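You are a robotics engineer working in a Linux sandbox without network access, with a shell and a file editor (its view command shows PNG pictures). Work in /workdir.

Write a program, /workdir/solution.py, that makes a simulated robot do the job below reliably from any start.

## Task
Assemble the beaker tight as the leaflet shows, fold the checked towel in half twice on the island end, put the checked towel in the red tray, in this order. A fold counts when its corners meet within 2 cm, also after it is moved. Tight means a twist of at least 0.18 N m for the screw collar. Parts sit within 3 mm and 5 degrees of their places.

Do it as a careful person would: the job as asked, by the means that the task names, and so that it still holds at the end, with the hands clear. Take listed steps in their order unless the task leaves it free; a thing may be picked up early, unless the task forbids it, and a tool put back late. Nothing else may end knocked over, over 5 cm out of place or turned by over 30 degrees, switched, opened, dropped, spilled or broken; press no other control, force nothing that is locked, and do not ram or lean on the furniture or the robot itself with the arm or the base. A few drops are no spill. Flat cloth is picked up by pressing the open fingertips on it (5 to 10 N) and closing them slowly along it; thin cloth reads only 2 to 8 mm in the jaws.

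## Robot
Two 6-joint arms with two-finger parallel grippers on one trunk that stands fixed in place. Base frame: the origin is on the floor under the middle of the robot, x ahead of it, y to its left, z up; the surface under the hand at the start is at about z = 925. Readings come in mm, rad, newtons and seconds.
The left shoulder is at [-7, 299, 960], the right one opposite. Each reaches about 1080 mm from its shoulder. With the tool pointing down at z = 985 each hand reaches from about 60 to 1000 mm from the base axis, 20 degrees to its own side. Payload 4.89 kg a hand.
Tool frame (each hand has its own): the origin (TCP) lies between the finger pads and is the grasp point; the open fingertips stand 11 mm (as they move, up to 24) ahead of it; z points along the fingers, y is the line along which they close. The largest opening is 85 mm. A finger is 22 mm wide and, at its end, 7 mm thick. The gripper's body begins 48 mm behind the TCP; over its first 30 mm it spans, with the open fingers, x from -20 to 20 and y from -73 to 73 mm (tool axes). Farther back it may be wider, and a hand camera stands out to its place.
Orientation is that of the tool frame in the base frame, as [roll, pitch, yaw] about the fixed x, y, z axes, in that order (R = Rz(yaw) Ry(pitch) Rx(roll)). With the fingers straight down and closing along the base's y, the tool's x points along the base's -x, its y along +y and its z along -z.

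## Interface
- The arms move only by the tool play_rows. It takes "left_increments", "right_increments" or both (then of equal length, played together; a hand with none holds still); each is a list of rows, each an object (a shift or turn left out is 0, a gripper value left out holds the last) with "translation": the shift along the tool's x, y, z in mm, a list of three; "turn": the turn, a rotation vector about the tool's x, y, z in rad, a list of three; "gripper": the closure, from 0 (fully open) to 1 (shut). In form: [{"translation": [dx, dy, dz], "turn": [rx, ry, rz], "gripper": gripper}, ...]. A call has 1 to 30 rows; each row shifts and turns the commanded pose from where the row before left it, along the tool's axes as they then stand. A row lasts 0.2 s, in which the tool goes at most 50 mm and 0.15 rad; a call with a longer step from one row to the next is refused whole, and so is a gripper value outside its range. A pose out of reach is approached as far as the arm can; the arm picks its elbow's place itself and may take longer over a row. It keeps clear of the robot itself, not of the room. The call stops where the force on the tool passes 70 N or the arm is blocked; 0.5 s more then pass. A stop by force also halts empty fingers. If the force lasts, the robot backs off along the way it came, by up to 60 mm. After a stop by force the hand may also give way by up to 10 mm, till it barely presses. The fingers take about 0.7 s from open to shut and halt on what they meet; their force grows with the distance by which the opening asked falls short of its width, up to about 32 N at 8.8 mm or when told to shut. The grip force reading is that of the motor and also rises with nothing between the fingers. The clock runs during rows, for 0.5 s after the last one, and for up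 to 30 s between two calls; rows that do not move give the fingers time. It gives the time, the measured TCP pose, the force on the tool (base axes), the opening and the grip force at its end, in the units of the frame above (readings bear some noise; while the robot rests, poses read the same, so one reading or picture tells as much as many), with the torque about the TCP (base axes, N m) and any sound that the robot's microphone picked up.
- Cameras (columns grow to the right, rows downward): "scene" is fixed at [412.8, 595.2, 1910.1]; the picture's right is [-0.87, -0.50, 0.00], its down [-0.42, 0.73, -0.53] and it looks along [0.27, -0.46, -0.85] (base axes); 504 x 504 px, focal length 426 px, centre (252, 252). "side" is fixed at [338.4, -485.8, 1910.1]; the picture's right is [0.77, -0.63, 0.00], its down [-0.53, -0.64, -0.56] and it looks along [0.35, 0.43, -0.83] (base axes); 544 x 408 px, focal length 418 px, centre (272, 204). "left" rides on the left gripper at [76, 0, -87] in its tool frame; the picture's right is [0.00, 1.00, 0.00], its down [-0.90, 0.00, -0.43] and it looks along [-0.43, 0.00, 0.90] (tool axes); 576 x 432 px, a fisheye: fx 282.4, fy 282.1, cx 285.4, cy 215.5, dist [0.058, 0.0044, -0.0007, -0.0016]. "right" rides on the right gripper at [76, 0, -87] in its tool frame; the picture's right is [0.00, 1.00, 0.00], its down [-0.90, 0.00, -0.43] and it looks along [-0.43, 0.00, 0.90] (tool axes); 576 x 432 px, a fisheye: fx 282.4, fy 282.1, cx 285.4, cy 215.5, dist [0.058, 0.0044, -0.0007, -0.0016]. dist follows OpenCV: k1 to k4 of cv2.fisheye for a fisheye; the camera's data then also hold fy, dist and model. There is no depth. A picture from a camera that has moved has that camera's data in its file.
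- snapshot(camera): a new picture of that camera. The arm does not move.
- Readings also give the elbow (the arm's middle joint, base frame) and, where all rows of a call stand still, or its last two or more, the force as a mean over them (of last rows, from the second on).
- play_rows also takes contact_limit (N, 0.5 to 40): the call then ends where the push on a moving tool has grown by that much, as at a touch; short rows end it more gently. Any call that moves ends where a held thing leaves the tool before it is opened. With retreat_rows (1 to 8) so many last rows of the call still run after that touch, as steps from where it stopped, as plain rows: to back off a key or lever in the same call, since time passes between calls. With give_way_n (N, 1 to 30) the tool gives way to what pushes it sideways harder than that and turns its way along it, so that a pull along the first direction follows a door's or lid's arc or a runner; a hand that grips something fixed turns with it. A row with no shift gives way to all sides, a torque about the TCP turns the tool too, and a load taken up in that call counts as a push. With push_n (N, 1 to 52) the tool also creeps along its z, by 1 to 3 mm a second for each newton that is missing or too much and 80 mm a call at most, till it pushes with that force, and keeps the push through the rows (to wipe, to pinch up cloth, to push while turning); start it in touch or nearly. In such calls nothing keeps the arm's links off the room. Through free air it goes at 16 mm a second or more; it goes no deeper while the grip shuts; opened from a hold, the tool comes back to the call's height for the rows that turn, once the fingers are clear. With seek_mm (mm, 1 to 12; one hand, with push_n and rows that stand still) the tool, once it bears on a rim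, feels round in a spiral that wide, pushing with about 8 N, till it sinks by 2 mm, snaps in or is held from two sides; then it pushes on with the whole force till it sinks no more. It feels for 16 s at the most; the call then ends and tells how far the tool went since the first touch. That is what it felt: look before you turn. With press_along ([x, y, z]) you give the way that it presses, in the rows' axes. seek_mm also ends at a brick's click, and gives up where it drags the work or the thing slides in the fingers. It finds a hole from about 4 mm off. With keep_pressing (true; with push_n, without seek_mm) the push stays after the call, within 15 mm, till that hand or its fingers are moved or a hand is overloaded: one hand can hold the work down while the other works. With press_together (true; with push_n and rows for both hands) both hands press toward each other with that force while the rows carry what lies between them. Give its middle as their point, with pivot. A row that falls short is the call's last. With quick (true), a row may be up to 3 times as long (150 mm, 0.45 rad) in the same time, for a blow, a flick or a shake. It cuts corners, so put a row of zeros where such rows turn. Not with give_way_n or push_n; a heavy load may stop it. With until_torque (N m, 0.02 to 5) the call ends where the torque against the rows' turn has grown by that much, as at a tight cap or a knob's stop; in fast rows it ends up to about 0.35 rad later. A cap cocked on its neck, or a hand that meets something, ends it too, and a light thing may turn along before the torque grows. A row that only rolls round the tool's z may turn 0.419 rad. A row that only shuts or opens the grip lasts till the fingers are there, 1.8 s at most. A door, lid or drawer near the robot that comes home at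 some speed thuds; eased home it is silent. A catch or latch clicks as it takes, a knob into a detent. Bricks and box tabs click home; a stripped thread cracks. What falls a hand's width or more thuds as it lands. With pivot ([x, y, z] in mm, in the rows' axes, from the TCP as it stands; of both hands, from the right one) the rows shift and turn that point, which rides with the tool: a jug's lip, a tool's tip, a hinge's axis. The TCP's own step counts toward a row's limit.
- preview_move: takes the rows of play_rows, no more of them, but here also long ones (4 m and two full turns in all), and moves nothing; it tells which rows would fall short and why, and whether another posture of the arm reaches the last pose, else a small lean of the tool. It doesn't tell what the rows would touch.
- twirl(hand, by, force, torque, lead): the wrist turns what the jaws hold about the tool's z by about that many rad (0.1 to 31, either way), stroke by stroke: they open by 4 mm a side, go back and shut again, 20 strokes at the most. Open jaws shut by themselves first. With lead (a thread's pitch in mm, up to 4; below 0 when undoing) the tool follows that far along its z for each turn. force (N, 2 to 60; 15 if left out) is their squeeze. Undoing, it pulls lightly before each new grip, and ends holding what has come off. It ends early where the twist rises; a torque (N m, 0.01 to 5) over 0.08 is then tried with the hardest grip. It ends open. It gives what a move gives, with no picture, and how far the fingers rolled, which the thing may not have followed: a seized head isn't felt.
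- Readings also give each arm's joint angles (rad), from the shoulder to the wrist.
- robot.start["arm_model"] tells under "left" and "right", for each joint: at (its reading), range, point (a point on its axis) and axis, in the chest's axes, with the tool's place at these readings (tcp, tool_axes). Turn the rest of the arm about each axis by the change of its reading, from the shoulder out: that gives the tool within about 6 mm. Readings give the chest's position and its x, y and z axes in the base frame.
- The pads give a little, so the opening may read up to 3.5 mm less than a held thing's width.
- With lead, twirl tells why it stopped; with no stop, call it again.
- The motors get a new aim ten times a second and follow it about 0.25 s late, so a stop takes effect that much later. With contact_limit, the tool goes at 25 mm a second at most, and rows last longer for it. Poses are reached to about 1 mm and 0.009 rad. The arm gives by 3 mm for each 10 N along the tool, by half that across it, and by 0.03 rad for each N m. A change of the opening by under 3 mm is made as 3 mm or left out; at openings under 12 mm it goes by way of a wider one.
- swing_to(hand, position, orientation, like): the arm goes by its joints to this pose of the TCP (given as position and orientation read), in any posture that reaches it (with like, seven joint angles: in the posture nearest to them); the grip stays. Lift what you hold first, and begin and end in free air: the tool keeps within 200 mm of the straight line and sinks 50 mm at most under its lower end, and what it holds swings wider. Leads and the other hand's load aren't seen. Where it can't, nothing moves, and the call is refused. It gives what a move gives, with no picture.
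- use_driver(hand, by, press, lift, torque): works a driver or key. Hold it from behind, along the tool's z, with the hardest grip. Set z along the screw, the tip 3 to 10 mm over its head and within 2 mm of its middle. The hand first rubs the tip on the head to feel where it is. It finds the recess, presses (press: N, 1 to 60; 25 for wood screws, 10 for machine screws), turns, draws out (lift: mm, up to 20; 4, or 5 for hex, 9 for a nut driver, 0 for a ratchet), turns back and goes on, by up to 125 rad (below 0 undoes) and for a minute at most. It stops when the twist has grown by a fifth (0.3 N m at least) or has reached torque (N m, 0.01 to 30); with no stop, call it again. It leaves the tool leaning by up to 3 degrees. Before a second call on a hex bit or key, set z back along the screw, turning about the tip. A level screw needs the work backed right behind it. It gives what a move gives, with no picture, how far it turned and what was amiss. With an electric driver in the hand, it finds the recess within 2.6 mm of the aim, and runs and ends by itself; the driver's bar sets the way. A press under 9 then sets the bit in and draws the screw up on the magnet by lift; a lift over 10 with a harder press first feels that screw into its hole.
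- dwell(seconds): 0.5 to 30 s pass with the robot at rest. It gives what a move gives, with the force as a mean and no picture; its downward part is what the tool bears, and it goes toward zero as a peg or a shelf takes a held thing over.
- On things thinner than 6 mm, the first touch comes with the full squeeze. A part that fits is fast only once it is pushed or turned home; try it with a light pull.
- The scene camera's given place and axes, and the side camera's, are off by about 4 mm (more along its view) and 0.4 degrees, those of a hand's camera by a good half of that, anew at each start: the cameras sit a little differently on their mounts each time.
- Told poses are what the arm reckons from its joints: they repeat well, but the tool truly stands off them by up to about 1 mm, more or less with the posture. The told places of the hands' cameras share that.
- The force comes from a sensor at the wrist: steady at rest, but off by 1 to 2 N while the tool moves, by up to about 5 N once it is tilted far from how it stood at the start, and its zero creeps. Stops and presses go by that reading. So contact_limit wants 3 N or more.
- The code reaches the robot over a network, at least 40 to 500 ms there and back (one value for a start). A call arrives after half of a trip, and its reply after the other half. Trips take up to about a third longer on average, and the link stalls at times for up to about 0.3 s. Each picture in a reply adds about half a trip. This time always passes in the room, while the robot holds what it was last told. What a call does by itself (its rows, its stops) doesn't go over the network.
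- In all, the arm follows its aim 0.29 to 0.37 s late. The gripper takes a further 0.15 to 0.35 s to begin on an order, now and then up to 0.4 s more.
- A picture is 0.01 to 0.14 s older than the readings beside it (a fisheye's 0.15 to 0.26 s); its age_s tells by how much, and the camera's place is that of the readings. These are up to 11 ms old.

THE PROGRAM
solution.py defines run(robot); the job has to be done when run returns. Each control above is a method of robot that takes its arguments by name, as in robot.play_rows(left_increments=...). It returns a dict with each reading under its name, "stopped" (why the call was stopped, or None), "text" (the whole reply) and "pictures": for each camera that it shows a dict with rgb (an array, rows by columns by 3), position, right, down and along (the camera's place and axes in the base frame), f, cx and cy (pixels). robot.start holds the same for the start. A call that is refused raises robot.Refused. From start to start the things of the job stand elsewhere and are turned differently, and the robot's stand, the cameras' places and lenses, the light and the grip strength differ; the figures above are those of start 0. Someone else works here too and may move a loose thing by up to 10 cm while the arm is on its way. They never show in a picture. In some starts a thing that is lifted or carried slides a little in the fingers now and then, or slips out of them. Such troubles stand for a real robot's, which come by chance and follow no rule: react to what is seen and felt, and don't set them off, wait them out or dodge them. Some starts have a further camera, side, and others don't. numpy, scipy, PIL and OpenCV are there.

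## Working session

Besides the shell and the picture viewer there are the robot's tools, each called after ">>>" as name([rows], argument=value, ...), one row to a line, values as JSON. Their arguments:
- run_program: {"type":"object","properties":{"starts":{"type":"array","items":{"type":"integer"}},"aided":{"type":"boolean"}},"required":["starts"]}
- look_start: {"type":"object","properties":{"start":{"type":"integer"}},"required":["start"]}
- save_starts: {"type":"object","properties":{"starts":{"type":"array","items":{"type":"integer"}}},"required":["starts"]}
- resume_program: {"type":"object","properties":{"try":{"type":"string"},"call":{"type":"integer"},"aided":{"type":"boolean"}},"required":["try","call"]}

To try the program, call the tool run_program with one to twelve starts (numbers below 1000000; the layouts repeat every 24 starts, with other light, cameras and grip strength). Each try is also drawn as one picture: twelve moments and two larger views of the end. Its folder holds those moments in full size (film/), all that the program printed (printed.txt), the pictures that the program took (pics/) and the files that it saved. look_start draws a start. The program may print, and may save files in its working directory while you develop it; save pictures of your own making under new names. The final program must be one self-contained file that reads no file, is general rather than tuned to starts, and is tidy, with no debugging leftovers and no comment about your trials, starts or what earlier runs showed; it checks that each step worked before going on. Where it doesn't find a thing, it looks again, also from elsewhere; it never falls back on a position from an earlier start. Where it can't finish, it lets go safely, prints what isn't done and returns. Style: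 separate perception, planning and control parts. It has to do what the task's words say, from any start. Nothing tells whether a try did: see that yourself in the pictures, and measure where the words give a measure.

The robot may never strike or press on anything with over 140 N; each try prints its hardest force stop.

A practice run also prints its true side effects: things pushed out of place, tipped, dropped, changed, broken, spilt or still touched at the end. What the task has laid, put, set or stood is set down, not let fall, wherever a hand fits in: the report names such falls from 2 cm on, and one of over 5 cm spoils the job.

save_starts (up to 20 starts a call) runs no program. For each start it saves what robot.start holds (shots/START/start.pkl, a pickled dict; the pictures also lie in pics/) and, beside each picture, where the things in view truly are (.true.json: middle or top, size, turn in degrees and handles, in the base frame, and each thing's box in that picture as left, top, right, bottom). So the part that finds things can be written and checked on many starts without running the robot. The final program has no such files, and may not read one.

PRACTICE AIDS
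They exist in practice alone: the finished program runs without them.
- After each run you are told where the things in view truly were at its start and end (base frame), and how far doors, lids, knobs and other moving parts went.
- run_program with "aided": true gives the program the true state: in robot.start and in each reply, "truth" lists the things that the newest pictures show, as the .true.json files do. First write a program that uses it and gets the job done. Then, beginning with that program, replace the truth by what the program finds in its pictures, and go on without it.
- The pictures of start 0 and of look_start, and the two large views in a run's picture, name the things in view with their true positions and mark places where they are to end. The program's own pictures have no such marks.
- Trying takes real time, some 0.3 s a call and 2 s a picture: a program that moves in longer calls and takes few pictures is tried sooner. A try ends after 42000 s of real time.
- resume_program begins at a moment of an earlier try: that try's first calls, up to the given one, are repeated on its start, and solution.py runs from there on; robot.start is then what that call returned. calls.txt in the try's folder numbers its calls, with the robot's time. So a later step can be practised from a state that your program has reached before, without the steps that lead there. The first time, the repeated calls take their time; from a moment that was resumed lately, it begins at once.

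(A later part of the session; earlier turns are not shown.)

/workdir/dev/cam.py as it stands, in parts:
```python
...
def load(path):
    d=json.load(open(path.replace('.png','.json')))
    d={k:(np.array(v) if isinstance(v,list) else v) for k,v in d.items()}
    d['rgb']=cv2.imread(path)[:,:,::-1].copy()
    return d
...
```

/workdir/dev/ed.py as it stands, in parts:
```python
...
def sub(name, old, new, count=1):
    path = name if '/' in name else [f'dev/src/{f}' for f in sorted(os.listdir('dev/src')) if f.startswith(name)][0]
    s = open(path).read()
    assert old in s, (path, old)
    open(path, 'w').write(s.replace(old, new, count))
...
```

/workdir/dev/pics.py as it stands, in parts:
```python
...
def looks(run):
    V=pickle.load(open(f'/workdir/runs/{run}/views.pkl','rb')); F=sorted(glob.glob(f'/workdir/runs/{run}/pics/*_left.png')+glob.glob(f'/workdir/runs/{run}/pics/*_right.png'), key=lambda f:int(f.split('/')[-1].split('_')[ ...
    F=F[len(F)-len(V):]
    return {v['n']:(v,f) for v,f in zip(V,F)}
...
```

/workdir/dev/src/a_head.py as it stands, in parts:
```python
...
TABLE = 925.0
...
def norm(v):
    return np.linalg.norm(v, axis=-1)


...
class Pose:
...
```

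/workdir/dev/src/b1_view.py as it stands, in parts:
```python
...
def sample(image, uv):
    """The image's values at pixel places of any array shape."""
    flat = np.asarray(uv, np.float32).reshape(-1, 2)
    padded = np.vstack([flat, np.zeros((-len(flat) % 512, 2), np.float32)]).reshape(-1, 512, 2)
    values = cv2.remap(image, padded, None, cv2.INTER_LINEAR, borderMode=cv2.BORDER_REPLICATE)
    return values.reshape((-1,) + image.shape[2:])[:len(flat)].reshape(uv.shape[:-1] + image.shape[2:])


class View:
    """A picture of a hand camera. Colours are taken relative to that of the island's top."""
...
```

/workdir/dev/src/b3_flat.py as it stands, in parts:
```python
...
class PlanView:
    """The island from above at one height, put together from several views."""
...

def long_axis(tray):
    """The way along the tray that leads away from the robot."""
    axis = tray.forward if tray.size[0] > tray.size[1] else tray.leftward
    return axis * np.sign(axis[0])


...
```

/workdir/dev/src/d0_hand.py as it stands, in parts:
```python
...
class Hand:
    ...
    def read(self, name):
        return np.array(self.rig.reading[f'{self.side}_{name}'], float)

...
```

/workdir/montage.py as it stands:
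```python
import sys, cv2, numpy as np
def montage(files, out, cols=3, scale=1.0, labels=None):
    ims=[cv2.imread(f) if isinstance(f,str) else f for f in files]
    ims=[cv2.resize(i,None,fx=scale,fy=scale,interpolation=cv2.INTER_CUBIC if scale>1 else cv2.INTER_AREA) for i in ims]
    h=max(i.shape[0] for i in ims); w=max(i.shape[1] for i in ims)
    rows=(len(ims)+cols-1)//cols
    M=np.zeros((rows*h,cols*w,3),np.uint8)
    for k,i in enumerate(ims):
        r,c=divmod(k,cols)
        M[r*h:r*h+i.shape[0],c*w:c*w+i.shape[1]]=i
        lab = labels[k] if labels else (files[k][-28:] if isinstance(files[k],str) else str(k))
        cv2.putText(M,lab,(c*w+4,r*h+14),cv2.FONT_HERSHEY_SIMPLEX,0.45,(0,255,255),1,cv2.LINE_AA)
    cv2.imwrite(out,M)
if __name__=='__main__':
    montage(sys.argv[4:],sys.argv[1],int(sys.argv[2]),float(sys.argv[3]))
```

```bash
cd /workdir; cat dev/src/c1_grips.py; cat dev/xt.py dev/tw.sh dev/pics.py
```

```text
class Scene:
    """What is known of the things on the island."""

    def __init__(self):
        self.poses = {}
        self.fitted = []
        self.board = self.tray = None
        self.clutter = np.zeros((0, 3))

    def note(self, shape, pose):
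        """Note where a shape is. A standing cup has the height of its floor, and takes its parts along."""
        if shape is CUP:
            for floor in (TABLE, BOARD_TOP):
                if pose.axis[2] > 0.999 and abs(pose.p[2] - CUP.height - floor) < 5:
                    pose = Pose(at_height(pose.p, floor + CUP.height))
            for part in self.fitted:
                self.poses[part] = self.poses[part].shifted(pose.p - self.poses[CUP].p)
        self.poses[shape] = pose

    def others(self, *shapes):
        return [(shape, pose) for shape, pose in self.poses.items() if shape not in shapes]

    def hiding(self, shape):
        """The known things that may hide a shape: not those of the beaker, where it lies on top of that."""
        on_top = shape is not CUP and {shape, CUP} <= set(self.poses) and norm(self.poses[shape].p - self.poses[CUP].p) < 60
        return self.others(shape, *([CUP] + self.fitted) * bool(on_top))

    def obstacles(self, *ignored):
        points = [pose(shape.points * [share, share, 1]) for shape, pose in self.others(*ignored)
                  for share in ((1, 0.5) if shape.round else (1,))]
        return np.vstack([self.clutter, *points])

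    def floor(self, points):
        return np.where(self.board.outside(points) < 5, BOARD_TOP, TABLE + 1)

    def free_spot(self, wish, room, *ignored):
        """The place on the bare island nearest to the wished one that has so much room around it."""
        spots, obstacles = grid(at_height(wish, TABLE), 120, 15), self.obstacles(*ignored)[:, :2]
        spots = spots[spots[:, 0] > wish[0] - 20]
        gaps = np.minimum(norm(spots[:, None, :2] - obstacles).min(axis=1), self.board.outside(spots) + 30)
        return spots[np.argmin(norm(spots - wish) + 10 * np.maximum(room - gaps, 0))]


@dataclass
class Grip:
    """A way to hold a shape: the tool's pose in the shape's frame as it closes, and once the pads have righted it."""
    tool: Pose
    held: Pose
    width: float
    opening: float
    cost: float


def pads_at(point, approach, closing, width):
    """The tool pose that has the point between the pads, 8 mm behind their tips."""
    return Pose(point + (8 - tip_ahead(width)) * approach, np.c_[np.cross(closing, approach), closing, approach])


ROUND_GRIPS = {CUP: (55.8, 48), SPOUT: (14.5, 16), COLLAR: (58, 17.5), COVER: (56, 30)}


def round_grips(shape):
    width, deepest = ROUND_GRIPS[shape]
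    for turn in np.linspace(-np.pi, np.pi, 24, endpoint=False):
        for pitch in (0, -0.22, 0.22, -0.45, 0.45):
            for less in (0, 3):
                depth = deepest - less - 8 * np.cos(pitch) - 9 * abs(np.sin(pitch))
                tool = pads_at(-depth * Z, turned(pitch * heading(turn)) @ -Z, heading(turn), width)
                for spare in (22, 12):
                    yield Grip(tool, tool, width, width + spare, 3 * abs(pitch) + 0.2 * less + 0.4 * (spare < 20))


def handle_grips():
    """The ring by the bend of a handle; the pads turn the handle into their own plane."""
    for side in (-1, 1):
        bend = Pose(np.array([side * 50, 0, -4.5]))
        for closing in (Y, -Y):
            for pitch in (0, 0.25, 0.5):
                for depth in (17, 12, 7):
                    approach = turned(side * pitch * Y) @ -Z
                    held = pads_at(bend.p - depth * Z, approach, closing, 9)
                    camera_outside = held.R[0, 0] * side > 0
                    for skew in (0, -0.2, 0.2, -0.4, 0.4):
                        tool = bend @ Pose(np.zeros(3), turned(skew * X)) @ bend.inverse() @ held
                        yield Grip(tool, held, 9, 24 + 30 * abs(skew),
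                                   1.5 * pitch + 0.08 * (17 - depth) + 2 * abs(skew) + 0.5 * camera_outside)


def band_grips():
    """The ring by the flat faces of its band: good enough to move it, though not to fit it."""
    for turn in np.radians([50, 70, 90, 110, 130, -50, -70, -90, -110, -130]):
        point = 27 * heading(turn) - 4.25 * Z
        for closing in (Z, -Z):
            for pitch in (0, -0.35, 0.35):
                held = pads_at(point, -heading(turn + pitch), closing, 8.5)
                yield Grip(held, held, 8.5, 28, abs(pitch) + abs(np.cos(turn)))


def grips_for(shape):
    return list(handle_grips() if shape is RING else round_grips(shape))


def backed_off(tool, distance):
    return tool.shifted(-distance * tool.axis)


def clearance(tool, opening, obstacles):
    """The gap between the gripper, with its camera, and the nearest of the points."""
    local = tool.inverse()(obstacles[norm(obstacles - tool.p) < 170])
    gap, tip = opening / 2, tip_ahead(opening)
    local[:, 1] = np.abs(local[:, 1])
    blocks = [([-11, gap, -30], [11, gap + 7, tip + 2]), ([-8, gap, -30], [8, gap + 13, tip - 7]),
              ([-16, gap - 1, -40], [16, gap + 18, tip - 39]), ([-20, 0, -160], [20, 0.4 * gap + 52, -44]),
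              ([-42, 0, -160], [100, 42, -62])]
    return min(norm(np.maximum(np.maximum(low - local, local - high), 0)).min(initial=99)
               for low, high in np.array(blocks))


def height_over_floor(tool, grip, scene):
    points = tool(np.vstack(gripper_pieces(grip.opening) + gripper_pieces(grip.width)))
    return (points[:, 2] - scene.floor(points)).min()


def rated_grips(shape, pose, grips, scene):
    """The grips that touch nothing else, best first, each with its tool pose."""
    obstacles, rated = scene.obstacles(shape), []
    for grip in grips:
        tool = pose @ grip.tool
        lean = angle_between(tool.axis, -Z)
        if lean < 1.1 and height_over_floor(tool, grip, scene) > 0.8:
            gap = min(clearance(backed_off(tool, back), grip.opening, obstacles) for back in (0, 25))
            if gap > 1.5:
                crowded = (max(0, 14 - gap) / 7) ** 2
                rated.append((grip.cost + 0.7 * lean + crowded + 0.15 * (1 + tool.R[0, 0]), grip, tool))
    return [(grip, tool) for _, grip, tool in sorted(rated, key=lambda entry: entry[0])]


def choose_grip(shape, pose, grips, scene, arm):
    for grip, tool in rated_grips(shape, pose, grips, scene):
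        if arm.reaches(tool, backed_off(tool, 70), tool.shifted(70 * Z)):
            return grip
    return None


def resting(shape, R, spot):
    """The pose in which a shape so turned rests with its middle over a spot."""
    return Pose(spot - at_height(R @ shape.middle, (shape.points @ R[2]).min()), R)


def handier_pose(pose, held, spot, scene, arm):
    """Where to lay the ring, as it lies now but turned, so that it can then be taken by a handle."""
    for turn in sorted(np.linspace(-np.pi, np.pi, 16, endpoint=False), key=abs):
        new = resting(RING, turned(turn * Z) @ pose.R, spot)
        tool = new @ held.inverse()
        if arm.reaches(tool, tool.shifted(90 * Z)) and choose_grip(RING, new, grips_for(RING), scene, arm):
            return new
    return None


def upright_turns(shape, held, tool):
    """Upright orientations for a held shape, those first that need the least turning of the tool."""
    if shape is RING:
        options = [turned(turn * Z) for turn in (0, np.pi, 0.5, -0.5, np.pi - 0.5, np.pi + 0.5)]
        return sorted(options, key=lambda R: (abs(R[0, 1]) > 0.1, (R @ held.R.T)[0, 0]))
    upright = turn_onto((tool @ held).axis, Z) @ tool.R @ held.R
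    options = [turned(turn * Z) @ upright for turn in np.linspace(-np.pi, np.pi, 16, endpoint=False)]
    return sorted(options, key=lambda R: (R @ held.R.T)[0, 0])


def hooking(seat, mouth, low):
    """Poses that bring a part in slantwise: its low side passes the rim, draws the cup into line, and it is righted.

    mouth is the radius (below 0 for a plug), how deep that edge lies under the part's top, and how far it goes in.
    """
    radius, depth, entry = mouth
    edge = seat.p + (entry - depth) * Z + abs(radius) * low
    slant = Pose(edge, turned(0.15 * np.cross(Z, low))) @ Pose(-edge) @ seat.shifted(entry * Z)
    out = np.sign(radius) * low
    return (slant.shifted(3.5 * out + 3 * Z), slant.shifted(3.5 * out - 5 * Z),
            slant.shifted(-1.2 * out), seat.shifted(entry * Z - 1.2 * out))


def cruising_height(start, goal, hang, obstacles):
    """The TCP's height that takes what hangs so far below it over everything between two places."""
    way = (goal - start)[:2]
    offsets = obstacles[:, :2] - start[:2]
    aside = norm(offsets - np.outer(np.clip(offsets @ way / (way @ way + 1e-9), 0, 1), way))
    return obstacles[aside < 105, 2].max(initial=BOARD_TOP) + 18 + hang


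def looking_at(target, yaw, distance, mount, arm, pitch=0.0, above=0.07):
    """A tool pose within reach from which the camera has the target by that angle above the picture's middle."""
    sight = mount.R @ unit([0, -np.tan(above), 1])
    for share, more in [(1, 0), (1, 0.15), (0.7, 0.3), (0.4, 0.45), (0, 0.6)]:
        R = pointing_down(share * yaw, pitch + more)
        tool = Pose(target - R @ (distance * sight + mount.p), R)
        if arm.reaches(tool, tool.shifted(20 * Z)):
            return tool
    raise Trouble('a place that has to be looked at is out of reach')


def run(robot):
    """towel only: the parts stay on the board"""
    rig, scene = Rig(robot), Scene()
    rig.left.calibrate(Pose(np.array([430.0, 330, 1230]), pointing_down(0, 0.15)))
    rig.right.calibrate(Pose(np.array([470.0, -330, 1230]), pointing_down(0, 0.15)))
    job = Assembler(rig.right, scene)
    job.survey()
    persist(job.stand_cup_aside)
    Folder(rig, scene).finish()
    DEBUG(_towel())
#!/bin/sh
# tw.sh NNN : towel summary of a run
for d in /workdir/runs/$1_start*; do echo "== $(basename $d)"; grep "survey folds\|    true\|TROUBLE\|!!\|CRASH\|Trouble:" $d/log.txt | sed 's/\[\[[0-9].*\]\] size/size/' | cut -c1-150 | tail -n +${2:-3}; done
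"""pics.py run out cols scale n1 n2 ... : montage of the looks taken at these call numbers"""
import sys, glob, pickle
sys.path[:0]=['/workdir']
from montage import montage
def looks(run):
    V=pickle.load(open(f'/workdir/runs/{run}/views.pkl','rb')); F=sorted(glob.glob(f'/workdir/runs/{run}/pics/*_left.png')+glob.glob(f'/workdir/runs/{run}/pics/*_right.png'), key=lambda f:int(f.split('/')[-1].split('_')[0]))
    F=F[len(F)-len(V):]
    return {v['n']:(v,f) for v,f in zip(V,F)}
if __name__=='__main__':
    L=looks(sys.argv[1]); ns=[int(a) for a in sys.argv[5:]]
    if not ns: print([(n,v['side'][0]) for n,(v,f) in L.items()]); sys.exit()
    montage([L[n][1] for n in ns],sys.argv[2],int(sys.argv[3]),float(sys.argv[4]),[str(n) for n in ns])
```

```bash
cd /workdir; cat dev/src/d1_beaker.py
```

```text
@dataclass
class Load:
    """A part between the fingers: its pose in the tool frame, and the opening that it reads."""
    shape: Shape
    held: Pose
    width: float


class Handler:
    """Finds, takes and puts down the beaker's parts with one hand."""

    def __init__(self, hand, scene):
        self.hand, self.scene, self.load = hand, scene, None

    def go(self, goal, step=45.0):
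        self.hand.go(goal, self.scene.obstacles(), self.load and self.load.held(self.load.shape.points), step)

    def look(self):
        view = self.hand.look()
        view.carried = [(self.load.shape, view.tool @ self.load.held)] if self.load else []
        return view

    def views_of(self, target, distance, yaws):
        views = []
        for yaw in yaws:
            self.go(looking_at(target, yaw, distance + 60 * bool(self.load), self.hand.mount, self.hand.arm))
            views.append(self.look())
        return views

    def floors(self, shape):
        return [TABLE, BOARD_TOP] + [BOARD_TOP + 13] * (shape is RING)

    def survey(self):
        """Find the board, what stands around it and, as far as they show, the parts."""
        scene = self.scene
        for middle in ([760, -330], [700, -450], [700, -150]):
            views = self.views_of(at_height(middle, TABLE), 400, (0.9, -0.9, 0))
            scene.board = find_board(views)
            if scene.board:
                break
        else:
            raise Trouble('the board with the parts is not to be seen')
        scene.clutter = find_clutter(views)
        for shape in (RING, CUP, COLLAR, POST, SPOUT, COVER):
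            pose, support = Finder(shape, views, scene.others(shape)).search(scene.board.centre, 200, self.floors(shape))
            if support > shape.sure:
                scene.note(shape, pose)

    def close_views(self, shape):
        """Two near views of a shape, from the side on which less stands in the way."""
        middle = self.scene.poses[shape](shape.middle)
        offsets = self.scene.obstacles(shape, *self.scene.fitted) - middle
        in_way = lambda yaw: np.sum(norm(offsets - np.outer(offsets[:, 2], Z - 0.5 * heading(yaw))) < 45)
        yaws = min([(0.9, -0.9), (1.7, 0), (0, -1.7)], key=lambda pair: sum(map(in_way, pair)))
        return self.views_of(middle, 230 + 0.4 * shape.height, yaws)

    def confirm(self, shape):
        """Look from near by where a shape is noted, and correct the note. Gives the views if it is there."""
        for _ in range(3):
            views, noted = self.close_views(shape), self.scene.poses[shape]
            finder = Finder(shape, views, self.scene.hiding(shape))
            pose, support = finder.follow(noted)
            if support < shape.sure + 0.12:
                pose, support = max((pose, support), finder.search(noted.p, 110, self.floors(shape)), key=lambda fit: fit[1])
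            if support < shape.sure - 0.1:
                break
            self.scene.note(shape, pose)
            if norm(pose(shape.middle) - noted(shape.middle)) < 30:
                return views if support > shape.sure else None
        return None

    def locate(self, shape):
        """Find a shape, if need be by looking round for it, and give two near views of it."""
        scene = self.scene
        last = scene.poses[shape].p if shape in scene.poses else scene.board.centre
        places = [last, scene.board.centre] + [last + 220 * heading(a) for a in np.radians([180, 120, 240, 60, 300])]
        views = shape in scene.poses and self.confirm(shape)
        while places and not views:
            place = at_height(np.clip(places.pop(0)[:2], [430, -650], [850, 100]), TABLE)
            finder = Finder(shape, self.views_of(place, 380, (0.9, 0, -0.9)), scene.others(shape))
            pose, support = finder.search(place, 230, self.floors(shape))
            if support > shape.sure - 0.1:
                scene.note(shape, pose)
                views = self.confirm(shape)
        if not views:
            raise Trouble(f'the {shape.name} is not to be found')
        return views

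    def still_there(self, shape, view):
        return Finder(shape, [view], self.scene.hiding(shape)).support(self.scene.poses[shape]) > 0.12

    def check_load(self):
        """Measure how the held part sits in the fingers, and give the view."""
        view, load = self.look(), self.load
        pose, support = Finder(load.shape, [view]).refine_held(view.tool @ load.held, view.tool)
        if abs(self.hand.opening - load.width) > 4 or support < 0.1:
            self.load = None
            self.scene.poses[load.shape] = resting(load.shape, np.eye(3), at_height(view.tool(load.held.p), TABLE))
            raise Trouble(f'the {load.shape.name} has left the fingers')
        change = norm(pose(load.shape.points) - view.tool(load.held(load.shape.points))).max()
        if support > 0.2 and (change > 2.5 or not load.shape.round):
            load.held, view.carried = view.tool.inverse() @ pose, [(load.shape, pose)]
        return view

    def take(self, shape, grip, views):
        """Close the fingers on a located shape and lift it a little."""
        hand, scene, first = self.hand, self.scene, self.scene.poses[shape]
        hand.set_opening(grip.opening)
        brink = 8 + tip_ahead(grip.opening) - (grip.tool.inverse()(shape.points)[:, 2].min() if shape.round else 0)
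        self.go(backed_off(first @ grip.tool, brink + 30))
        hand.move(backed_off(first @ grip.tool, brink), step=5, contact_limit=6)
        last = self.look()
        pose, _ = Finder(shape, views + [last], scene.hiding(shape)).settled(first)
        if shape.round:
            pose = Pose(pose.p, turn_onto(first.axis, pose.axis) @ first.R)
        scene.poses[shape], tool = pose, pose @ grip.tool
        if self.still_there(shape, last):
            hand.trim(backed_off(tool, brink))
            if hand.move(tool, step=5, contact_limit=6) or norm(hand.pose.p - tool.p) < 2.5:
                hand.set_opening(grip.width - 3 if shape is COVER else 0)
                if abs(hand.opening - grip.width) < 3.5:
                    self.load = Load(shape, hand.pose.inverse() @ pose if shape.round else grip.held.inverse(), hand.opening)
                    del scene.poses[shape]
                    hand.rise(18)
                    return self.check_load()
                hand.set_opening(grip.opening)
        hand.move(backed_off(tool, brink + 30), step=20)
        raise Trouble(f'the fingers have missed the {shape.name}')

    def tool_for(self, target):
        return target @ self.load.held.inverse()

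    def lower_onto(self, target, beyond):
        """Lower the held part from just above to a pose, and on till it touches. Gives how far above it stops."""
        self.hand.move(self.tool_for(target).shifted(-beyond * Z), step=2.5, contact_limit=4)
        return self.height_over(target)

    def height_over(self, target):
        return self.hand.pose(self.load.held.p)[2] - target.p[2]

    def release(self):
        load, self.load = self.load, None
        self.scene.note(load.shape, self.hand.pose @ load.held)
        self.hand.set_opening(load.width + 16)
        self.hand.move(backed_off(self.hand.pose, 55), step=15)

    def put_down(self, target):
        self.go(self.tool_for(target).shifted(25 * Z), 25)
        self.check_load()
        self.hand.trim(self.tool_for(target).shifted(10 * Z))
        self.lower_onto(target, 15)
        self.release()

    def fetch(self, shape):
        """Have a part in the hand, held so that it can be fitted."""
        arm, scene = self.hand.arm, self.scene
        if self.load:
            return self.check_load()
        for _ in range(3):
            views = self.locate(shape)
            pose = scene.poses[shape]
            grip = choose_grip(shape, pose, grips_for(shape), scene, arm)
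            if grip:
                return self.take(shape, grip, views)
            grip = shape is RING and choose_grip(shape, pose, list(band_grips()), scene, arm)
            if not grip:
                break
            self.take(shape, grip, views)
            spot = scene.free_spot(scene.board.corners[3] - 100 * X, 110)
            self.put_down(handier_pose(pose, self.load.held, spot, scene, arm))
        raise Trouble(f'the {shape.name} cannot be taken as it lies')

    def upright_at(self, place):
        """A pose of the held part with its top at that place, one that the arm can reach."""
        for R in upright_turns(self.load.shape, self.load.held, self.hand.pose):
            tool = self.tool_for(Pose(place, R))
            if self.hand.arm.reaches(tool, tool.shifted(90 * Z)):
                return Pose(place, R)
        raise Trouble(f'the place of the {self.load.shape.name} is out of reach')


def persist(step, *args, tries=5):
    """Do a step; where it doesn't work, do it anew."""
    for tries_left in reversed(range(tries)):
        try:
            return step(*args)
        except Trouble:
            if not tries_left:
                raise


class Assembler(Handler):
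    """Puts the beaker together."""

    ENTRY = {RING: 22, SPOUT: 9, COLLAR: 10, COVER: 8}
    WISHED_TWIST, LEAST_TWIST = 0.30, 0.22

    def assemble(self):
        self.survey()
        persist(self.stand_cup_aside)
        for shape in (RING, SPOUT, COLLAR):
            persist(self.fit, shape)
        persist(self.tighten, tries=3)
        persist(self.close_cover)

    def stand_cup_aside(self):
        """Stand the cup on the bare island, where the hand has room and the towel will pass it by."""
        self.fetch(CUP)
        spot = self.scene.free_spot(self.scene.board.corners[0] - 110 * X - 10 * Y, 110)
        self.put_down(self.upright_at(spot + CUP.height * Z))

    def aim(self, shape):
        """Bring the held part just over its seat on the cup, and give that seat."""
        scene, views = self.scene, []
        for rise, aside in ((55, 90), (8, 0)):
            seat = self.upright_at(scene.poses[CUP].p + SEATS[shape] * Z)
            tool = self.tool_for(seat)
            self.go(tool.shifted((self.ENTRY[shape] + rise) * Z + aside * at_height(tool.R[:, 1], 0)), 25)
            views.append(self.check_load())
            cup, support = Finder(CUP, views, scene.others(CUP)).refine(scene.poses[CUP], [3, 3, 0.2], 1e-4)
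            scene.note(CUP, cup if support > 0.2 else scene.poses[CUP])
            if support < 0.2 or not self.still_there(CUP, views[-1]):
                self.locate(CUP)
                raise Trouble('the cup keeps moving')
        seat = Pose(scene.poses[CUP].p + SEATS[shape] * Z, seat.R)
        self.hand.trim(self.tool_for(seat).shifted((self.ENTRY[shape] + 3) * Z))
        return seat

    def hook_on(self, seat, low):
        """Start the held part on the rim slantwise, and give its seat as it then lies."""
        hand = self.hand
        above, beside, drawn, level = hooking(seat, MOUTHS[self.load.shape], low)
        hand.rise(6)
        hand.move(self.tool_for(above), step=5)
        hand.trim(self.tool_for(above))
        hand.move(self.tool_for(beside), step=1.0, contact_limit=3)
        dip = self.height_over(drawn) * Z
        hand.move(self.tool_for(drawn.shifted(dip + 0.3 * Z)), step=1.0)
        hand.move(*(self.tool_for(drawn.toward(level, share).shifted(dip)) for share in np.linspace(0.2, 1, 5)))
        return Pose(at_height(level.p, seat.p[2]), seat.R)

    def slip_on(self, seat):
        """Lower the held part onto its seat; slantwise, where it catches on the rim."""
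        hand, shape = self.hand, self.load.shape
        ahead = unit(at_height(hand.pose.R[:, 0] * np.sign(hand.pose.R[0, 0]), 0))
        for low in (None, ahead, np.cross(Z, ahead), -ahead):
            if self.lower_onto(seat if low is None else self.hook_on(seat, low), 3) > 2.5 and shape is not RING:
                hand.press(10)
                hand.ease()
            if self.height_over(seat) < 2.5:
                return
        hand.rise(30)
        raise Trouble(f'the {shape.name} does not go onto the cup')

    def put_on(self, shape):
        self.fetch(shape)
        self.slip_on(self.aim(shape))
        self.release()

    def fit(self, shape):
        """Put a part on the cup, and see that it sits there."""
        scene = self.scene
        self.put_on(shape)
        views = self.locate(CUP)
        seat = Pose(scene.poses[CUP].p + SEATS[shape] * Z, scene.poses[shape].R)
        pose, support = Finder(shape, views).settled(seat)
        if support < 0.25 or norm(pose.p - seat.p) > 4 or angle_between(pose.axis, Z) > 0.1:
            raise Trouble(f'the {shape.name} does not sit in its place')
        scene.poses[shape] = Pose(seat.p, pose.R)
        scene.fitted.append(shape)

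    def grip_collar(self):
        """Grip the collar by its upper step, with the wrist turned back for a long stroke."""
        hand, top = self.hand, self.scene.poses[COLLAR].p
        bearing = np.arctan2(*(top - hand.arm.points[0])[1::-1])
        tool = Pose(top + (tip_ahead(COLLAR_STEP_WIDTH) - COLLAR_STEP_HEIGHT + 1.5) * Z, pointing_down(bearing + 2.2))
        hand.set_opening(70)
        self.go(tool.shifted(35 * Z))
        if self.still_there(CUP, self.look()) and hand.move(tool.shifted(3 * Z), step=5, contact_limit=6):
            hand.trim(tool)
            hand.set_opening(0)
            if abs(hand.opening - COLLAR_STEP_WIDTH) < 2.5:
                return
            hand.set_opening(70)
        hand.rise(40)
        self.locate(CUP)
        raise Trouble('the fingers have missed the collar')

    def tighten(self):
        """Screw the collar down. The fingertips push on its ledge, which keeps the cup from turning along."""
        hand, scene = self.hand, self.scene
        for _ in range(4):
            self.grip_collar()
            rest, twist = hand.read('moment')[2], 0.0
            hand.press(35)
            if not hand.play([{'turn': [0, 0, 0.15]}] * 30, push_n=35, until_torque=0.08):
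                hand.press(52)
                for _ in range(11):
                    hand.play([{'turn': [0, 0, 0.025]}] * 3, push_n=52)
                    twist = max(twist, hand.read('moment')[2] - rest)
                    if twist > self.WISHED_TWIST:
                        break
            hand.ease()
            top = hand.pose.p + (COLLAR_STEP_HEIGHT - tip_ahead(COLLAR_STEP_WIDTH)) * Z
            scene.note(CUP, Pose(at_height(top, scene.poses[CUP].p[2])))
            scene.poses[COLLAR] = Pose(top)
            hand.set_opening(70)
            hand.rise(35)
            if twist > self.LEAST_TWIST and top[2] - scene.poses[CUP].p[2] < TIGHT_COLLAR + 1.8:
                return
        raise Trouble('the collar does not come tight')

    def close_cover(self):
        """Put the cover on and press it home with the fingertips, till it snaps."""
        hand = self.hand
        self.fetch(COVER)
        hand.rig.sounds = ''
        self.put_on(COVER)
        if 'snap' in hand.rig.sounds:
            return
        tool = Pose(self.scene.poses[COVER].p + tip_ahead(10) * Z, pointing_down())
        self.go(tool.shifted(25 * Z))
        hand.set_opening(10)
        if self.still_there(CUP, self.look()):
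            hand.trim(tool.shifted(10 * Z))
            hand.move(tool.shifted(-5 * Z), step=2.5, contact_limit=4)
            for force in (15, 30, 42, 52):
                hand.press(force, 8)
                if 'snap' in hand.rig.sounds:
                    break
            hand.ease()
        snapped = 'snap' in hand.rig.sounds
        hand.rise(60)
        hand.set_opening(WIDEST)
        if not snapped:
            self.locate(CUP)
            raise Trouble('the cover does not snap on')
```

```bash
cd /workdir; cat dev/lib.py dev/ed.py; ls runs/038_start9/pics | head -8; python - <<'E'
import json,glob
for s in range(14):
    f=glob.glob(f'shots/{s}/pics/*scene*.true.json')
    if not f: continue
    T={t['name']:t for t in (lambda d: d if isinstance(d,list) else d.get('things',d))(json.load(open(f[0])))}
    print(s,{k:(v.get('centre') or v.get('top'), v.get('turn')) for k,v in T.items() if k in('island end','red tray')})
E
```

```text
import pickle,time,sys,glob
sys.path[:0]=['/workdir']
from montage import montage
for f in sorted(glob.glob('/workdir/dev/src/[abc]*.py')): exec(compile(open(f).read(),f,'exec'))
np.set_printoptions(precision=2,suppress=True,linewidth=170)
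I=Pose(np.zeros(3))
STARTS=(0,1,2,3,4,5,6,7,8,9,10,12)
def data(s): return pickle.load(open(f'/workdir/runs/017_start{s}/data.pkl','rb'))
def bgr(v,k=1): 
    im=np.clip(v.rgb[:,:,::-1]-4,0,255).astype(np.uint8)
    return cv2.resize(im,None,fx=k,fy=k,interpolation=cv2.INTER_CUBIC) if k!=1 else im
def overlay(v,shape,pose,half=55,k=3,col=(0,0,255)):
    im=bgr(v,k); e=outline(v,shape,pose)
    for u in e.uv: cv2.circle(im,tuple(np.int32((u+.5)*k)),1,col,-1)
    c=np.int32(v.project(pose(shape.middle))*k); h=half*k
    im=cv2.copyMakeBorder(im,h,h,h,h,0); c=np.clip(c,0,[576*k,432*k])
    return im[c[1]:c[1]+2*h,c[0]:c[0]+2*h]
def views_of(D,side='right'):
    d=[d for d in D if d['side']==side and d['tag']=='start'][0]
    v=View(d['pic'],Pose(d['p'],d['R']),d['width']); mount,_=calibrate(v)
    d=[d for d in D if d['side']==side and d['tag'] in('over','towel')][0]
    cast=v.cast
    return [(d['tag'],View(d['pic'],Pose(d['p'],d['R']),d['width'],mount,cast)) for d in D if d['side']==side]
NAMES={'cup':'beaker cup','handle ring':'handle ring','spout':'spout','screw collar':'screw collar','cover':'spout cover'}
import os; os.chdir('/workdir')
def sub(name, old, new, count=1):
    path = name if '/' in name else [f'dev/src/{f}' for f in sorted(os.listdir('dev/src')) if f.startswith(name)][0]
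    s = open(path).read()
    assert old in s, (path, old)
    open(path, 'w').write(s.replace(old, new, count))
def between(name, first, after, new):
    """replace from the text first up to (not including) the text after (None: the end)"""
    path = name if '/' in name else [f'dev/src/{f}' for f in sorted(os.listdir('dev/src')) if f.startswith(name)][0]
    s = open(path).read()
    a = s.index(first); b = len(s) if after is None else s.index(after, a + 1)
    open(path, 'w').write(s[:a] + new + s[b:])
000_left.json
000_left.png
000_right.json
000_right.png
000_scene.json
000_scene.png
000_side.json
000_side.png
0 {'island end': ([640.0, -62.0, 925.0], None)}
1 {'island end': ([690.0, -113.0, 925.0], None)}
2 {'island end': ([640.0, -12.0, 925.0], None)}
3 {'island end': ([740.0, -13.0, 925.0], None)}
4 {'island end': ([690.0, -62.0, 925.0], None)}
5 {'island end': ([690.0, -212.0, 925.0], None)}
6 {'island end': ([640.0, -212.0, 925.0], None)}
7 {'island end': ([740.0, -113.0, 925.0], None)}
8 {'island end': ([740.0, -113.0, 925.0], None)}
9 {'island end': ([640.0, -62.0, 925.0], None)}
10 {'island end': ([690.0, -212.0, 925.0], None), 'red tray': ([623.0, 261.0, 942.0], None)}
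11 {'island end': ([690.0, -113.0, 925.0], None)}
12 {'island end': ([640.0, -62.0, 925.0], None)}
13 {'island end': ([690.0, -62.0, 925.0], None)}
```

```bash
cd /workdir; python - <<'E'
import sys; sys.path[:0]=['dev']
from ed import *
sub('b3', '''def long_axis(tray):''', '''def find_edge(view):
    """The x of the island's near edge in front of the robot, or None. The camera has to be over the island."""
    plan = PlanView([view], TABLE, 1.0, (150, -220), (min(view.camera.p[0] + 60, 560), 220))
    colour = cv2.GaussianBlur(sample(view.colour, plan.uv[0]), (0, 0), 1.5)
    bare = sample(np.float32((np.hypot(view.red, view.blue) < 0.1) & (np.abs(view.light) < 0.45)), plan.uv[0])
    inside = np.roll(ndimage.uniform_filter1d(bare, 24, axis=0), -17, axis=0)
    seen = ndimage.minimum_filter1d(plan.seen[0], 25, axis=0)
    steps = np.minimum(norm(np.gradient(colour, axis=0)), 0.03) * inside * seen
    scores = (steps.sum(axis=1) / np.maximum(seen.sum(axis=1), 150))[:-40]
    rim = np.flatnonzero(scores > 0.7 * scores.max())
    return float(plan.places[rim[rim > rim.max() - 12], 0, 0].mean()) if scores.max() > 0.008 else None


def long_axis(tray):''')
E
cat >> dev/lib.py <<'E'
import json
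from PIL import Image
sys.path[:0]=['/workdir/dev']
from pics import looks
def run_views(run):
    for n,(v,f) in looks(run).items():
        if v['mount'] is None: continue
        pic=json.load(open(f[:-4]+'.json')); 
        def make(v=v,f=f,pic=pic):
            pic['rgb']=np.array(Image.open(f).convert('RGB'))
            return View(pic,Pose(*v['tool']),v['opening'],Pose(*v['mount']),v['cast'])
        yield n,v,make
EDGES=[275,325,275,375,325,325,275,375,375,275,325,325,275,325]
E
cat > dev/t12.py <<'E'
exec(open('/workdir/dev/lib.py').read())
for run in sorted(glob.glob('/workdir/runs/038_*')+glob.glob('/workdir/runs/026_*')+glob.glob('/workdir/runs/05[12]_*')):
    run=run.split('/')[-1]; xe=EDGES[int(run.split('start')[1])%24]; out=[]
    for n,v,make in run_views(run):
        cam=(Pose(*v['tool'])@Pose(*v['mount']))
        if cam.p[0]<xe+10 or cam.p[0]>xe+200 or abs(cam.p[1])>200 or cam.p[2]<1100: continue
        e=find_edge(make()); out.append(f"{n}:{cam.p[0]-xe:.0f}>"+('-' if e is None else f'{e-xe:.1f}'))
    print(run,*out)
E
python dev/t12.py
```

```text
026_start0 54:190>- 83:141>- 100:182>176.0 107:137>-
026_start10 72:185>-4.0 82:134>- 96:169>170.0 106:129>-
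026_start2 55:181>- 75:188>-2.0 84:154>- 101:192>187.0 108:146>-
026_start3 70:186>-3.0 79:134>- 96:177>- 103:124>-
026_start4 91:200>-3.0 100:176>- 124:166>-
026_start5 71:173>-7.5 81:143>-
026_start6 57:192>- 76:197>-2.5 86:147>- 100:185>179.0 110:141>-
026_start9 54:189>- 74:192>-3.0 83:146>- 100:185>179.5 107:140>-
038_start11 83:155>- 86:155>- 116:143>- 119:143>- 147:110>- 150:111>- 165:168>- 174:128>-
038_start13 79:142>- 97:187>171.0 106:142>-
038_start2 73:181>- 94:160>-3.0 104:119>- 122:166>- 131:126>-
038_start3 71:164>-3.0 81:107>- 99:150>142.5 108:104>-
038_start5 91:152>-3.5 102:115>- 117:155>- 128:113>-
038_start9 55:188>- 76:168>-4.0 86:113>- 104:150>148.5 113:111>-
051_start0 131:71>-1.0
052_start0 132:71>-1.0 142:89>-2.0 165:145>-2.0
```

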